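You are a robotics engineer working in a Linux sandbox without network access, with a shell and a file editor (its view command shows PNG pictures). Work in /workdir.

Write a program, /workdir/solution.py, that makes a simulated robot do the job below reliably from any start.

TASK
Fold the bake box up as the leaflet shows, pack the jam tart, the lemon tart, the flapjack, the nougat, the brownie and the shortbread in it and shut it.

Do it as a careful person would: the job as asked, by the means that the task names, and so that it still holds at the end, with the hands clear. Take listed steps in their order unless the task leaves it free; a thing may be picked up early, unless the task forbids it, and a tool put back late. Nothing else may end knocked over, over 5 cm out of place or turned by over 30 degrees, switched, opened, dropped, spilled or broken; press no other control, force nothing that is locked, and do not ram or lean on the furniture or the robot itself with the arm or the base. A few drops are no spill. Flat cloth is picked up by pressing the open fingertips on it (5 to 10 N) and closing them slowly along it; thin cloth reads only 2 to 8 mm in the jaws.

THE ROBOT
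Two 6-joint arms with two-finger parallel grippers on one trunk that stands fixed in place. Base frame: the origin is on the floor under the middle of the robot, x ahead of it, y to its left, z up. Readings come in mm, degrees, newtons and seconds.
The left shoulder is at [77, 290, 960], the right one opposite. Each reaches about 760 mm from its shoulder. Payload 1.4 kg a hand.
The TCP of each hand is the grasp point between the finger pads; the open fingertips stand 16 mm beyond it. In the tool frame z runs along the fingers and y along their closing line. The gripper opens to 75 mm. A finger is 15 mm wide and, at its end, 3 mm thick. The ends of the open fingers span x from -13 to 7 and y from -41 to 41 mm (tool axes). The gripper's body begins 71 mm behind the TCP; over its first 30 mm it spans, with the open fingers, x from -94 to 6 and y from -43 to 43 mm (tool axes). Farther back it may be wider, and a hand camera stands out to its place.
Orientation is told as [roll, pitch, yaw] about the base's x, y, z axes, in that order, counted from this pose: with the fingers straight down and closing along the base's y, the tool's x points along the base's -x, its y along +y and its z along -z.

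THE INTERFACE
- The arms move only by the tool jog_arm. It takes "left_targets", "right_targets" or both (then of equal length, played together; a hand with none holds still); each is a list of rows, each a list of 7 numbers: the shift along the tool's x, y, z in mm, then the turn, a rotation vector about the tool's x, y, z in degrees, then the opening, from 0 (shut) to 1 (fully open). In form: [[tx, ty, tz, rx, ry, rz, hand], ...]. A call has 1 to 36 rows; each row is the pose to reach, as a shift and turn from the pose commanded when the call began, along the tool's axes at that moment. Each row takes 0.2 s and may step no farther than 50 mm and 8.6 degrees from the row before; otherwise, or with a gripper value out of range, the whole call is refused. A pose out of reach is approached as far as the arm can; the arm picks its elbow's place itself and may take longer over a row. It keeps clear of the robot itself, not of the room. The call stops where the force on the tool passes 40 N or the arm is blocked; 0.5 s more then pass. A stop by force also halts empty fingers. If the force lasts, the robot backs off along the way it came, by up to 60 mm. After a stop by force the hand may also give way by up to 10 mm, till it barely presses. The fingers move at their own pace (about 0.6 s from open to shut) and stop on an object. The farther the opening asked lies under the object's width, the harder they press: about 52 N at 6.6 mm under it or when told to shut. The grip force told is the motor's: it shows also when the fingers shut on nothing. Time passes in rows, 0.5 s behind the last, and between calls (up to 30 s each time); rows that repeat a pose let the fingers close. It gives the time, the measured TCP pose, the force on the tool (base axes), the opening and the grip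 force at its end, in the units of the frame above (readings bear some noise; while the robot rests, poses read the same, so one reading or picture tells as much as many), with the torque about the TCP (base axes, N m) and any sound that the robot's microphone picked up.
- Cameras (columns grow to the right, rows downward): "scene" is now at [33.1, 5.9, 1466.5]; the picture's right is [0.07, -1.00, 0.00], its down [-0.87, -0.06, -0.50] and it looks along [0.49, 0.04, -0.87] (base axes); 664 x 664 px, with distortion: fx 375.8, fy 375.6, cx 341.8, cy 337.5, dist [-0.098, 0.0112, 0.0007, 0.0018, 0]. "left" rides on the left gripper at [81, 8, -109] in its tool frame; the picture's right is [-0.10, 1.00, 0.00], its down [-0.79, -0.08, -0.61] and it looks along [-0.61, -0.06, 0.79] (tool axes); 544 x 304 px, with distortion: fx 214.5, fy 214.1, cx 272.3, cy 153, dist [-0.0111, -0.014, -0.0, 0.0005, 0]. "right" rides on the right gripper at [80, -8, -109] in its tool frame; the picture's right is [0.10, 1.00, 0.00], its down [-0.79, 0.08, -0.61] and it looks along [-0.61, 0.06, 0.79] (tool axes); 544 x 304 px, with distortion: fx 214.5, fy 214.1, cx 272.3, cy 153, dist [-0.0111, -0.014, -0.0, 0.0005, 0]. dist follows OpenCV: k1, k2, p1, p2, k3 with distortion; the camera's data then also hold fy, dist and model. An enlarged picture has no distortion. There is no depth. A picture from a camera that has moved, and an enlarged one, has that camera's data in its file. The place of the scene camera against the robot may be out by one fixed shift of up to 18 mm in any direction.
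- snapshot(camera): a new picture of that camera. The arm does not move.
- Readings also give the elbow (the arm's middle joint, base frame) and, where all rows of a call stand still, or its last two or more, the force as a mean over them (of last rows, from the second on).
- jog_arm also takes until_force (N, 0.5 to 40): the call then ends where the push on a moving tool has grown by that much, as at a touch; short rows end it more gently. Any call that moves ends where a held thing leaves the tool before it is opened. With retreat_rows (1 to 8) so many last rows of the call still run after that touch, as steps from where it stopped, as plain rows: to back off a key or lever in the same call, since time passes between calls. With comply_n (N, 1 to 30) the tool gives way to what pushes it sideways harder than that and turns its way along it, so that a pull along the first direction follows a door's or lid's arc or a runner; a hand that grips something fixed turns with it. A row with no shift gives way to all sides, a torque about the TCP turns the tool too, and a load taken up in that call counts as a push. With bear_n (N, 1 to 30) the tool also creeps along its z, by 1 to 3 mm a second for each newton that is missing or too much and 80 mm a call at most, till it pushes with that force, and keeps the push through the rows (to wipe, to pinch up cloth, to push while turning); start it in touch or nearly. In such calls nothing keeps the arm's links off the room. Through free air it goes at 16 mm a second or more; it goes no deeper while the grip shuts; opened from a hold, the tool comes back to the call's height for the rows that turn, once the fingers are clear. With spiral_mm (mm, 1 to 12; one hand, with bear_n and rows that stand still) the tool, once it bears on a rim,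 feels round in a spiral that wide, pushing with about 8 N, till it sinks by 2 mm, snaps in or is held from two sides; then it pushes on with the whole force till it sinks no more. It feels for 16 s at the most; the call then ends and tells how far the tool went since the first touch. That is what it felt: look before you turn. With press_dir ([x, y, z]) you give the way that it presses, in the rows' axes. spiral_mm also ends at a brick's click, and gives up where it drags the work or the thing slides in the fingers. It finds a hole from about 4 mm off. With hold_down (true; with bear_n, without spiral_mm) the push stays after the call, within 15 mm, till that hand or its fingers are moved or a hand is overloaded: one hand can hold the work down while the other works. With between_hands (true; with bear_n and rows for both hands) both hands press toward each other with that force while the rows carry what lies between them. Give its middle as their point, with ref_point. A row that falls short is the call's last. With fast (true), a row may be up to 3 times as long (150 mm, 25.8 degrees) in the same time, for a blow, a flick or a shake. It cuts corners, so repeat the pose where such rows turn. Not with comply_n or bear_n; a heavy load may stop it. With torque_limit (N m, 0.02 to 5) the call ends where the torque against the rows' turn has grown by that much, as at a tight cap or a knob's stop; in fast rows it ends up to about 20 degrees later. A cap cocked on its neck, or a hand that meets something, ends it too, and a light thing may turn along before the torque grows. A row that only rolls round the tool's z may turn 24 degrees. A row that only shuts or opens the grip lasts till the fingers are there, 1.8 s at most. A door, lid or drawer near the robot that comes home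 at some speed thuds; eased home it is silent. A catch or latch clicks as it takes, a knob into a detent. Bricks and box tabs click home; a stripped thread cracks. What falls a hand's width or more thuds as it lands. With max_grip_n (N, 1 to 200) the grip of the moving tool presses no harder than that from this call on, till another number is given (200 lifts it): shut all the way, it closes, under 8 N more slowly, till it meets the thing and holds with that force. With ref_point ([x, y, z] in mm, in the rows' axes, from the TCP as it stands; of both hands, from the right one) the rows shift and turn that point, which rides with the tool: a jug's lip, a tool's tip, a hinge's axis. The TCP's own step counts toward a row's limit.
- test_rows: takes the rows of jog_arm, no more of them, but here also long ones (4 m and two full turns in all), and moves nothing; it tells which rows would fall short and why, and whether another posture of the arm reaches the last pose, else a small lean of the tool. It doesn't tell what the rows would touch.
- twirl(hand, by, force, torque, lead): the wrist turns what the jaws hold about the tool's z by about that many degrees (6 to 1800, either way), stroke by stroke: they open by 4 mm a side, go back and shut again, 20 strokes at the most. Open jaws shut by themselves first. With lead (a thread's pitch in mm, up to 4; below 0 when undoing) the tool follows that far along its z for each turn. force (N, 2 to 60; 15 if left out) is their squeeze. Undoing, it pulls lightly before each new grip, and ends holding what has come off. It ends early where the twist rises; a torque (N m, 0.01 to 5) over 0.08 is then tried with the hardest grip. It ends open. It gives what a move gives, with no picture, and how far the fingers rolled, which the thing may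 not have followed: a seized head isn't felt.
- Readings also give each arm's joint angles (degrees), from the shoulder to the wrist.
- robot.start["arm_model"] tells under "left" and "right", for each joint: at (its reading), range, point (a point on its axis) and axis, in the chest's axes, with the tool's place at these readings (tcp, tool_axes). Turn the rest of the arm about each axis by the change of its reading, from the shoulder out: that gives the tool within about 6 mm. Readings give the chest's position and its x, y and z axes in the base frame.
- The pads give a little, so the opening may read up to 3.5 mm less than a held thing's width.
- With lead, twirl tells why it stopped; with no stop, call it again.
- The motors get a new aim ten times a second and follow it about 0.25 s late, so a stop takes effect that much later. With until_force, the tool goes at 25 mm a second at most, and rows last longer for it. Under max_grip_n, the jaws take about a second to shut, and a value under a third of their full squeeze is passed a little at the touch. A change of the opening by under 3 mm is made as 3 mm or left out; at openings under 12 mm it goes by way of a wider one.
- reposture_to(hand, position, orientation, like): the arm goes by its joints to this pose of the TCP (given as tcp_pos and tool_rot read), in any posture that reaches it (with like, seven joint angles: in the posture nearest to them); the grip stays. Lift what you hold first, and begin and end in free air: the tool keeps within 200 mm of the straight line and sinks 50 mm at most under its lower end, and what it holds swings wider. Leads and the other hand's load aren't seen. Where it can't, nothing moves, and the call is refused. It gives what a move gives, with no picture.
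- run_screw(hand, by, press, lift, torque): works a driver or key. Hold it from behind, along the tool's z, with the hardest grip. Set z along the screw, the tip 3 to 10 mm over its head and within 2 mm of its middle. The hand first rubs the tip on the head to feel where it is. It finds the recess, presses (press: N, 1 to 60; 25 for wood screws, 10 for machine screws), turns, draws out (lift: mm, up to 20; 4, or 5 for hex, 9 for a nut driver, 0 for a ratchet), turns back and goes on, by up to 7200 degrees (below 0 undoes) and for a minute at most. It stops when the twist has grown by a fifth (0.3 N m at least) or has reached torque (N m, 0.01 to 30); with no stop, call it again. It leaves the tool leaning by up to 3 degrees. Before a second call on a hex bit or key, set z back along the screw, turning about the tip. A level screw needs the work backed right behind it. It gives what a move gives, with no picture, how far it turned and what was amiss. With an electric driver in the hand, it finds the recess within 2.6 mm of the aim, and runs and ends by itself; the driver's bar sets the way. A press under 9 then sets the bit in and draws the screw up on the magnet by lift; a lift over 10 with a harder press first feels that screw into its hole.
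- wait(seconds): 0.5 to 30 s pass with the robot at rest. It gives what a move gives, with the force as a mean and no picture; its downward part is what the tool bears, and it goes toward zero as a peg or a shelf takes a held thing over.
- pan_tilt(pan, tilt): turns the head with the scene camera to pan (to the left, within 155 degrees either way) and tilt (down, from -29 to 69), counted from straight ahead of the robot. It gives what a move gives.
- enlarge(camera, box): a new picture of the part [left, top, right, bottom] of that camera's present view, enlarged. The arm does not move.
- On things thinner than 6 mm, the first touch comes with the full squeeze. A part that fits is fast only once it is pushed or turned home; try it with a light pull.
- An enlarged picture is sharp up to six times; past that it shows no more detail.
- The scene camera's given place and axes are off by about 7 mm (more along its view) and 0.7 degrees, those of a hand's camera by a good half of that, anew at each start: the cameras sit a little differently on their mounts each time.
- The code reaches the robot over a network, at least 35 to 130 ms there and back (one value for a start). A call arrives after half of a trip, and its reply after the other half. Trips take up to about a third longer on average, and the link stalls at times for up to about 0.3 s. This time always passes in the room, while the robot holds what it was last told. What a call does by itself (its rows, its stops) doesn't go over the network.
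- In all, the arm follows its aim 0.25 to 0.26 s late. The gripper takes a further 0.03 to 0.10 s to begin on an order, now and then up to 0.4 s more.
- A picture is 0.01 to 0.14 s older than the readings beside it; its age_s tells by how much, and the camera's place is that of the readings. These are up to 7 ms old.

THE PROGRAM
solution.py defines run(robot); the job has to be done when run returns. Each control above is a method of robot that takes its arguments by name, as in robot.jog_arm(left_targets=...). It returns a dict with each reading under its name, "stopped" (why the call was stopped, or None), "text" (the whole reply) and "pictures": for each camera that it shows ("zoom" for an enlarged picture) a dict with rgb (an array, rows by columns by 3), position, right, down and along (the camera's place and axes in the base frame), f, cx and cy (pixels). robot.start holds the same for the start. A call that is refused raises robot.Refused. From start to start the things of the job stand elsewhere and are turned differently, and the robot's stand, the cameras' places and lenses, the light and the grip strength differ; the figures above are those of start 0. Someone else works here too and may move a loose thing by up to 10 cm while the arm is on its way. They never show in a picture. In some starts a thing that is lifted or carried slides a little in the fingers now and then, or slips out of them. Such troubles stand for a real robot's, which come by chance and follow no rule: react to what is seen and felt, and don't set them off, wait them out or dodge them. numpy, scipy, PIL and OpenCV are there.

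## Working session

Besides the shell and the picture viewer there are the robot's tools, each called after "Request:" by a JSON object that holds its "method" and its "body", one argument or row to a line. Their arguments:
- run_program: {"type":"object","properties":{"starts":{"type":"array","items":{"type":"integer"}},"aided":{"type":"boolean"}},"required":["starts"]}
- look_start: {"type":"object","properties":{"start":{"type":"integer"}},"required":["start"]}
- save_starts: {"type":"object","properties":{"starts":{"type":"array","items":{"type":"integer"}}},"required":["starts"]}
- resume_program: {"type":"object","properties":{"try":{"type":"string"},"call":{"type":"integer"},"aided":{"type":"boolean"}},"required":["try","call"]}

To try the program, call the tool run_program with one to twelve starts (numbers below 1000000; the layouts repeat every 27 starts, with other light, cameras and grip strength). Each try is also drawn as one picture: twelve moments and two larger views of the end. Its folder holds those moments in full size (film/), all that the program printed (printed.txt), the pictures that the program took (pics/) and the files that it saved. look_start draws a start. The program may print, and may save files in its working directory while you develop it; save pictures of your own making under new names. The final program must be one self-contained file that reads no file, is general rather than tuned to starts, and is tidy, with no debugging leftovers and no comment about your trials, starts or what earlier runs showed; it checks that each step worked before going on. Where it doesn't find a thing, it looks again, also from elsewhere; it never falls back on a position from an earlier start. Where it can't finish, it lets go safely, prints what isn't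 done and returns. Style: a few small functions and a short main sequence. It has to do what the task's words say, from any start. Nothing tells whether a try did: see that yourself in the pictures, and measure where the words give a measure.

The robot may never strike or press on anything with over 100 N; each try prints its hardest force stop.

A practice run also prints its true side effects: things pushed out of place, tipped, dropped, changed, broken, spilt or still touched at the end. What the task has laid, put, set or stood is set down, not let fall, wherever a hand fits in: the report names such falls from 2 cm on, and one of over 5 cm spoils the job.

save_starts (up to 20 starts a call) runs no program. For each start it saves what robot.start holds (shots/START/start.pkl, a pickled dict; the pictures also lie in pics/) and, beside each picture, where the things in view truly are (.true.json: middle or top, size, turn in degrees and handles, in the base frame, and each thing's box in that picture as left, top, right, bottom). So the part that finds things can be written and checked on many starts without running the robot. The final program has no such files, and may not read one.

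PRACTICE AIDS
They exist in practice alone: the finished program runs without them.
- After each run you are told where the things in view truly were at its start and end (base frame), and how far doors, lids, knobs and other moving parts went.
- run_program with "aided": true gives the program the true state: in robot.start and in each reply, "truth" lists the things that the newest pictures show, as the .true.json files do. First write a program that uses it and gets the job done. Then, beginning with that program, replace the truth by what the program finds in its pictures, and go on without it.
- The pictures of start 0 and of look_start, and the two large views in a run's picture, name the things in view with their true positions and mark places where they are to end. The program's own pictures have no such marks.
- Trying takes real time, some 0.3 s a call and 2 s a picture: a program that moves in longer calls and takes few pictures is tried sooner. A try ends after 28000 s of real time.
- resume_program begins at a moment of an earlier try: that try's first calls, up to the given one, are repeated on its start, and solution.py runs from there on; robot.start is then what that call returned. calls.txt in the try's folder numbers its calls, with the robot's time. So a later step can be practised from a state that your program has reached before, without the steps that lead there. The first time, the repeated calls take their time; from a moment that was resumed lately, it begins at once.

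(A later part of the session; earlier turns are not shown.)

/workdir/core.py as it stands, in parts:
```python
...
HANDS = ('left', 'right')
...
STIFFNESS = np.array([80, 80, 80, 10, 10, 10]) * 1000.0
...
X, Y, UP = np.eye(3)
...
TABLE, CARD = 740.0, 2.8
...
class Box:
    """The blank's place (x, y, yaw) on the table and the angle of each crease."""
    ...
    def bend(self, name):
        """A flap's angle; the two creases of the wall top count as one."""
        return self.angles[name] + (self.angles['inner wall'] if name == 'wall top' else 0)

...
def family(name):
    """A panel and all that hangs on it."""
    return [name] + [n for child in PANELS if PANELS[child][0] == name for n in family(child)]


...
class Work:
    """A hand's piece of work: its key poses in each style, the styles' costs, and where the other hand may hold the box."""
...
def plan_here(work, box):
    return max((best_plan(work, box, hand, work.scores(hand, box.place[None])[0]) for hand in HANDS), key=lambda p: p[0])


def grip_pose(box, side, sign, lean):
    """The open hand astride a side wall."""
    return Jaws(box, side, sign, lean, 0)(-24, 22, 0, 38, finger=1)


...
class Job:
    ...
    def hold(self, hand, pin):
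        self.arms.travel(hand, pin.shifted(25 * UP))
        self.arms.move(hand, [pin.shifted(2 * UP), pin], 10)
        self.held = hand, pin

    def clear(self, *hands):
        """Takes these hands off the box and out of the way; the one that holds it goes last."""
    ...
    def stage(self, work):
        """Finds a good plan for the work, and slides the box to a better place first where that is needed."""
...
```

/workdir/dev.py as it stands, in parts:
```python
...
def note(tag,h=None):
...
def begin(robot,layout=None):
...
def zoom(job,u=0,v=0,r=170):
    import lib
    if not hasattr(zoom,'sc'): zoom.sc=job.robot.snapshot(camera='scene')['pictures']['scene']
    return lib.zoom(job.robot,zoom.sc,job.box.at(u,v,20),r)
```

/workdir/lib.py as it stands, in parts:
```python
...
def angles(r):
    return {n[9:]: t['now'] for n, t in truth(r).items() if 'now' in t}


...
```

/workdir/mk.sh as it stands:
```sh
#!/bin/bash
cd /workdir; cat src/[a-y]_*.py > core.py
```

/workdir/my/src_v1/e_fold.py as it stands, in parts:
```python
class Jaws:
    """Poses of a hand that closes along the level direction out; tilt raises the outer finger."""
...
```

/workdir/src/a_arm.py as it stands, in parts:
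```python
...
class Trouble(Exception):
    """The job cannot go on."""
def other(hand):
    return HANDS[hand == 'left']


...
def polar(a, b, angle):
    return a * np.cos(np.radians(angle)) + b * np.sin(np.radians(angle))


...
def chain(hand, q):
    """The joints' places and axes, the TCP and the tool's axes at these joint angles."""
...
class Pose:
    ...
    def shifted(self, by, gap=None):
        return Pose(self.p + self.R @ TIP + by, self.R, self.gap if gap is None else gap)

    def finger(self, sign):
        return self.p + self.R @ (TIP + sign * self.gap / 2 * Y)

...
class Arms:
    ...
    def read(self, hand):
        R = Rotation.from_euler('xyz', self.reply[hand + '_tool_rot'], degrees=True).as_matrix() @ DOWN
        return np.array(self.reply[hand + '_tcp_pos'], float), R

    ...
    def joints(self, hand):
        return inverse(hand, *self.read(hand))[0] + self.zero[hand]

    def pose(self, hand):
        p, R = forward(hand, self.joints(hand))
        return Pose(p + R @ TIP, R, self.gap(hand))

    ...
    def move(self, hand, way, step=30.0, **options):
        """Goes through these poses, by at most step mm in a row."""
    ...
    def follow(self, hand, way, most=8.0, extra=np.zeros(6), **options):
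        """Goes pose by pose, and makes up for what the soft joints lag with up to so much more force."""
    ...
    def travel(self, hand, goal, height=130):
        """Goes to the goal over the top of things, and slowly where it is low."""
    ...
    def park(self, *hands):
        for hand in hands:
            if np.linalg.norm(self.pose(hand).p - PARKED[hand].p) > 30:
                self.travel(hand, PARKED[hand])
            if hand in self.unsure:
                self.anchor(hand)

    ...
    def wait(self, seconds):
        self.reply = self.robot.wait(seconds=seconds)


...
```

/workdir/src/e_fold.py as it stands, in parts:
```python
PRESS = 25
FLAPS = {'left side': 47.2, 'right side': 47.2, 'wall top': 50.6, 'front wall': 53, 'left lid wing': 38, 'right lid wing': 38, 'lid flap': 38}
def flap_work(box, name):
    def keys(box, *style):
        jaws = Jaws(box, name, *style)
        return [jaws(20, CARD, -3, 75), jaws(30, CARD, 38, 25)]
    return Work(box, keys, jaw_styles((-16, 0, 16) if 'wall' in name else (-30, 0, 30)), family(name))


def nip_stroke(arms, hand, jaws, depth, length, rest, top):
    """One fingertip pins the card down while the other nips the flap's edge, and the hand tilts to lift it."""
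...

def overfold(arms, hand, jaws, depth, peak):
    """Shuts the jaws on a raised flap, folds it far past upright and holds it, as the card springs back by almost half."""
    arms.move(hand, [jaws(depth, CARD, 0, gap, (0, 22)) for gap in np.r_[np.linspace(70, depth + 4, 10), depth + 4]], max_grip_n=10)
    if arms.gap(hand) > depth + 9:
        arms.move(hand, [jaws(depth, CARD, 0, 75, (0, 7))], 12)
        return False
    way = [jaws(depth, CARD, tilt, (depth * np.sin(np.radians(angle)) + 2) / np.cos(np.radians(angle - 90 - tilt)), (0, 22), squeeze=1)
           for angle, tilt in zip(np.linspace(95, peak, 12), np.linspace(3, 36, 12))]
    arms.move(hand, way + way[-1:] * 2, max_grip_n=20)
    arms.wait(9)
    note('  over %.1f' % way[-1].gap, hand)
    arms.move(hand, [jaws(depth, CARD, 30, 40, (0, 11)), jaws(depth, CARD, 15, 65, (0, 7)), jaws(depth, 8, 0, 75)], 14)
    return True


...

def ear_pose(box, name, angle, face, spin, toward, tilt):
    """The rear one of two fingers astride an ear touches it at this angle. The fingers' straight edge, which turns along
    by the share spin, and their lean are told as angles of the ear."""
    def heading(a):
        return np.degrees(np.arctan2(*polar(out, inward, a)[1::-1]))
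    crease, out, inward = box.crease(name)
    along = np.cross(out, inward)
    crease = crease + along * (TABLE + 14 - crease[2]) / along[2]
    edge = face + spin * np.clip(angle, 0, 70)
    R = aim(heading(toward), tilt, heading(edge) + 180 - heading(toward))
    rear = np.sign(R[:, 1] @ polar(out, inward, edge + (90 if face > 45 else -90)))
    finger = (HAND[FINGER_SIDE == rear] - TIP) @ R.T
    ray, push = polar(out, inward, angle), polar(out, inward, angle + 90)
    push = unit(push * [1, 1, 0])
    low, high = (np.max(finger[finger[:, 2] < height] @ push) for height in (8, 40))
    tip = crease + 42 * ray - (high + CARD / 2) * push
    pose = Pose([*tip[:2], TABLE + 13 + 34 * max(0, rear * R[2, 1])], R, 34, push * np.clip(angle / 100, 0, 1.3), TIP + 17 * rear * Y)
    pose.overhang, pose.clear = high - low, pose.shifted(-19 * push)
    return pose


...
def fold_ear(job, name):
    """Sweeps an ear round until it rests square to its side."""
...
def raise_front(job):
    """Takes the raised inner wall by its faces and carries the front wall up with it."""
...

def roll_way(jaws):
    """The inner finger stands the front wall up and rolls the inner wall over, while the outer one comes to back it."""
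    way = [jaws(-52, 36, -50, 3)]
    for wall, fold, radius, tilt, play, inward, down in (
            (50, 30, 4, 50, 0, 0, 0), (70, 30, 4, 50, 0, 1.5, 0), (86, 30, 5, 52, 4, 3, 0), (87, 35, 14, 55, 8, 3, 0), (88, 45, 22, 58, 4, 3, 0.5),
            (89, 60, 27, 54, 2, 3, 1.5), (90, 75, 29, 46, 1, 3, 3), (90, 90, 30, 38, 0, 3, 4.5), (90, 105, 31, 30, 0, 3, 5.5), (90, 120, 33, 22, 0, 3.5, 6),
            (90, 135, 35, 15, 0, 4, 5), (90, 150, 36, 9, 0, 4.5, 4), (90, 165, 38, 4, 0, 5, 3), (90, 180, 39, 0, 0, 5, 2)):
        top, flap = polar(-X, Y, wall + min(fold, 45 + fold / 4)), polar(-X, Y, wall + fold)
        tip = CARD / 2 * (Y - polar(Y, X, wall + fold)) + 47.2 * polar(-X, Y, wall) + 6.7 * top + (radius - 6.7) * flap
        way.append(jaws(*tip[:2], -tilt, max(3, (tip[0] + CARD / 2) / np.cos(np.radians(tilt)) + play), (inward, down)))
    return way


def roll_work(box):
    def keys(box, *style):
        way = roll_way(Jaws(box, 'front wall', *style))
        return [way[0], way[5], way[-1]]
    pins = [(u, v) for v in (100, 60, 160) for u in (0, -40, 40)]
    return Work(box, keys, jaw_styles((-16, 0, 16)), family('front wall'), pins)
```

```bash
cd /workdir; python3 - <<'E'
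s=open('src/e_fold.py').read()
a=s.index('def roll_way'); b=s.index('def roll_work')
s=s[:a]+'''def roll_way(jaws):
    """The inner finger stands the front wall up and rolls the inner wall over, while the outer one comes to back it."""
    way = []
    for wall, fold, tilt, play, inward, down in (
            (32, 20, 50, 0, 0, 0), (50, 33, 50, 0, 0.5, 0), (68, 45, 50, 0, 1, 0), (80, 55, 52, 5, 1.5, 0.5), (82, 68, 52, 3, 1.5, 2), (83, 82, 46, 2, 1.5, 4),
            (84, 96, 38, 1, 1.5, 6), (84, 111, 30, 0, 2, 7), (85, 125, 22, 0, 2.5, 7), (86, 139, 15, 0, 3, 6), (87, 153, 9, 0, 4, 4),
            (88, 167, 4, 0, 4, 3), (89, 180, 0, 0, 4, 2)):
        top, flap = polar(-X, Y, wall + min(fold, 45 + fold / 4)), polar(-X, Y, wall + fold)
        tip = CARD / 2 * (Y - polar(Y, X, wall + fold)) + 47.2 * polar(-X, Y, wall) + 6.7 * top + 25 * flap
        gap = (tip @ polar(Y, X, wall) + CARD / 2) / np.sin(np.radians(wall + tilt)) + play
        way.append(jaws(*tip[:2], -tilt, gap if wall > 75 else 20, (inward, down)))
    return way


'''+s[b:]
s=s.replace("return [way[0], way[5], way[-1]]","return [way[0], way[4], way[-1]]")
open('src/e_fold.py','w').write(s)
E
./mk.sh; cat > solution.py <<'E'
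import sys; sys.path.insert(0,'/workdir')
from dev import *
def run(robot):
    job=begin(robot,18); A=job.arms
    job.box=Box([337,192,0],{'right side':76,'left side':75,'right back ear':87.5,'left back ear':90,'left front ear':77,'right front ear':76,'front wall':45,'wall top':27,'inner wall':-1})
    A.park(*HANDS)
    try:
        hand,style,pin=job.stage(roll_work(job.box))
        job.hold(other(hand),pin)
        jaws=Jaws(job.box,'front wall',*style); way=roll_way(jaws); off=30*UP+25*jaws.out
        A.travel(hand,way[0].shifted(off),100); job.look(hand)
        jaws=Jaws(job.box,'front wall',*style); way=roll_way(jaws)
        A.move(hand,[way[0].shifted(off),way[0]],12,max_grip_n=30); note('down',hand); x=np.zeros(6)
        for k in range(1,13):
            x=A.follow(hand,way[k:k+1],10,x); e=A.pose(hand).finger(-style[0])-way[k].finger(-style[0])
            pts,ax,p,R=chain(hand,A.joints(hand)); F=np.linalg.lstsq(np.cross(ax,way[k].point-pts),np.radians(x)*STIFFNESS,rcond=None)[0]+way[k].force
            note('%d g%.0f e %.0f %.0f F %.0f %.0f'%(k,way[k].gap,-e@jaws.out,e[2],-F@jaws.out,-F[2]),hand)
            if k in (3,6,8,10,12): zoom(job,0,-70,110)
            if e[2]>18: break
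        P=way[-1]; P.gap=3
        if 6<A.gap(hand)<25:
          for F in (20,40):
            A.move(hand,[P]*6,max_grip_n=F); note('pinch',hand); robot.snapshot(camera=hand)
        g=min(75,A.gap(hand)+25)
        A.move(hand,[way[k].shifted(0*UP,g)]*4+[way[k].shifted(60*UP,g)],12); note('off',hand)
    except Trouble as e: print(e)
    job.clear(*HANDS); job.look(None); zoom(job)
E
```

```text
(no output)
```

Request:
{"method": "resume_program", "body": {
  "try": "043_start18",
  "call": 159,
  "aided": true
}}

```text
start 18: the program ran to its end; ended at 511 s after 28 calls; force stops 0; side effects: none; picture: runs/047_start18/film.png
truly, at the start (base frame, mm): bake box middle [405.0, 189.0, 741.0], turned -89.0 degrees; jam tart middle [385.0, -54.0, 752.0], turned -176.0 degrees; bake box inside top [407.0, 189.0, 743.0], turned -89.0 degrees; lemon tart middle [309.0, -53.0, 752.0], turned 172.0 degrees; flapjack middle [384.0, -129.0, 753.0], turned -177.0 degrees; nougat middle [308.0, -128.0, 754.0], turned 176.0 degrees; brownie middle [383.0, -204.0, 754.0], turned -173.0 degrees; shortbread middle [307.0, -203.0, 752.0], turned 174.0 degrees; baking tray middle [346.0, -129.0, 744.0], turned 179.0 degrees; bake box right front ear middle [304.0, 72.0, 741.0], turned to -0.0 degrees (shut 90.0, open 0.0); bake box front wall middle [305.0, 187.0, 741.0], turned to -0.0 degrees (shut 90.0, open 0.0); bake box right side middle [407.0, 73.0, 741.0], turned to 0.0 degrees (shut 90.0, open 0.0); bake box wall top middle [278.0, 186.0, 741.0], turned to -0.0 degrees (shut 90.0, open 0.0); bake box inner wall middle [251.0, 186.0, 741.0], turned to 0.0 degrees (shut 90.0, open 0.0); bake box right back ear middle [507.0, 75.0,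 741.0], turned to 0.0 degrees (shut 90.0, open 0.0); bake box left front ear middle [300.0, 302.0, 741.0], turned to -0.0 degrees (shut 90.0, open 0.0)
truly, at the end (base frame, mm): bake box middle [338.0, 191.0, 742.0], turned 0.0 degrees; jam tart middle [385.0, -54.0, 752.0], turned -176.0 degrees; bake box inside top [338.0, 192.0, 743.0], turned 0.0 degrees; lemon tart middle [309.0, -53.0, 752.0], turned 172.0 degrees; flapjack middle [384.0, -129.0, 753.0], turned -177.0 degrees; nougat middle [308.0, -128.0, 754.0], turned 176.0 degrees; brownie middle [383.0, -204.0, 754.0], turned -173.0 degrees; shortbread middle [307.0, -203.0, 752.0], turned 174.0 degrees; bake box left lid wing middle [234.0, 389.0, 742.0], turned to 0.1 degrees (shut 90.0, open 0.0); bake box lid flap middle [339.0, 477.0, 742.0], turned to 0.1 degrees (shut 90.0, open 0.0); bake box lid middle [339.0, 386.0, 741.0], turned to 0.0 degrees (shut 90.0, open 0.0); bake box left back ear middle [268.0, 264.0, 770.0], turned to 90.0 degrees (shut 90.0, open 0.0); bake box back wall middle [338.0, 291.0, 742.0], turned to -0.0 degrees (shut 90.0, open 0.0); bake box right lid wing middle [444.0, 389.0, 742.0], turned to 0.1 degrees (shut 90.0, open 0.0); bake box right back ear middle [408.0, 265.0, 769.0], turned to 87.7 degrees (shut 90.0, open 0.0); bake box left side middle [242.0, 191.0, 765.0], turned to 78.6 degrees (shut 90.0, open 0.0)
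truly, parts that move: bake box right front ear turns from 90 (shut) to 0 (open) degrees: -0 at the start, -0 to 112.7 on the way, 81.5 at the end; bake box front wall turns from 90 (shut) to 0 (open) degrees: -0 at the start, -0 to 92.7 on the way, 56.7 at the end; bake box right side turns from 90 (shut) to 0 (open) degrees: 0 at the start, 0 to 80.1 on the way, 80.1 at the end; bake box wall top turns from 90 (shut) to 0 (open) degrees: -0 at the start, -0 to 73.4 on the way, 41.5 at the end; bake box inner wall turns from 90 (shut) to 0 (open) degrees: 0 at the start, -1.4 to 16.3 on the way, 3.1 at the end; bake box right back ear turns from 90 (shut) to 0 (open) degrees: 0 at the start, 0 to 87.7 on the way, 87.7 at the end; bake box left front ear turns from 90 (shut) to 0 (open) degrees: -0 at the start, -0 to 113.5 on the way, 113.3 at the end; bake box left lid wing turns from 90 (shut) to 0 (open) degrees: 0.1 at the start, 0.1 to 0.1 on the way, 0.1 at the end
473 plan 18 right (-1, 10, -16) LBE 90 RBE 88 LS 75 [338 191   0   0] 
482   look [-2.8  0.2 -2.3] WT 27 FW 45 LFE 77  
484 down RFE 76  g 20.0 f 0
485 1 g20 e 0 -1 F -0 -1 WT 33 FW 52  g 20.0 f 0
486 2 g20 e 1 2 F -0 -1 IW 2 WT 44 FW 69 RFE 82 LFE 82  g 20.0 f 0
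487 3 g41 e 2 9 F 2 2 WT 46 FW 80 LFE 87 RFE 87  g 41.4 f 0
489 4 g45 e 1 4 F 3 5 WT 56 IW 5 FW 83 LFE 96 RFE 95  g 45.5 f 1
491 5 g43 e 3 1 F 2 6 WT 62 FW 89 RFE 106 LFE 107  g 43.0 f 3
492 6 g40 e 3 3 F 1 8 WT 66 IW 9 FW 93 RFE 112 LFE 113  g 40.5 f 2
493 7 g35 e 2 7 F 4 11 WT 70 IW 11  g 35.0 f 2
494 8 g31 e 3 13 F 4 14 WT 72  g 31.3 f 2
496 9 g26 e 6 18 F 6 15 IW 15  g 29.0 f 14
497 10 g21 e 10 22 F 6 13 WT 73  g 26.9 f 29
500 off IW 3 WT 42 FW 57 RFE 82  g 52.4 f 0
511   look LS 79
```

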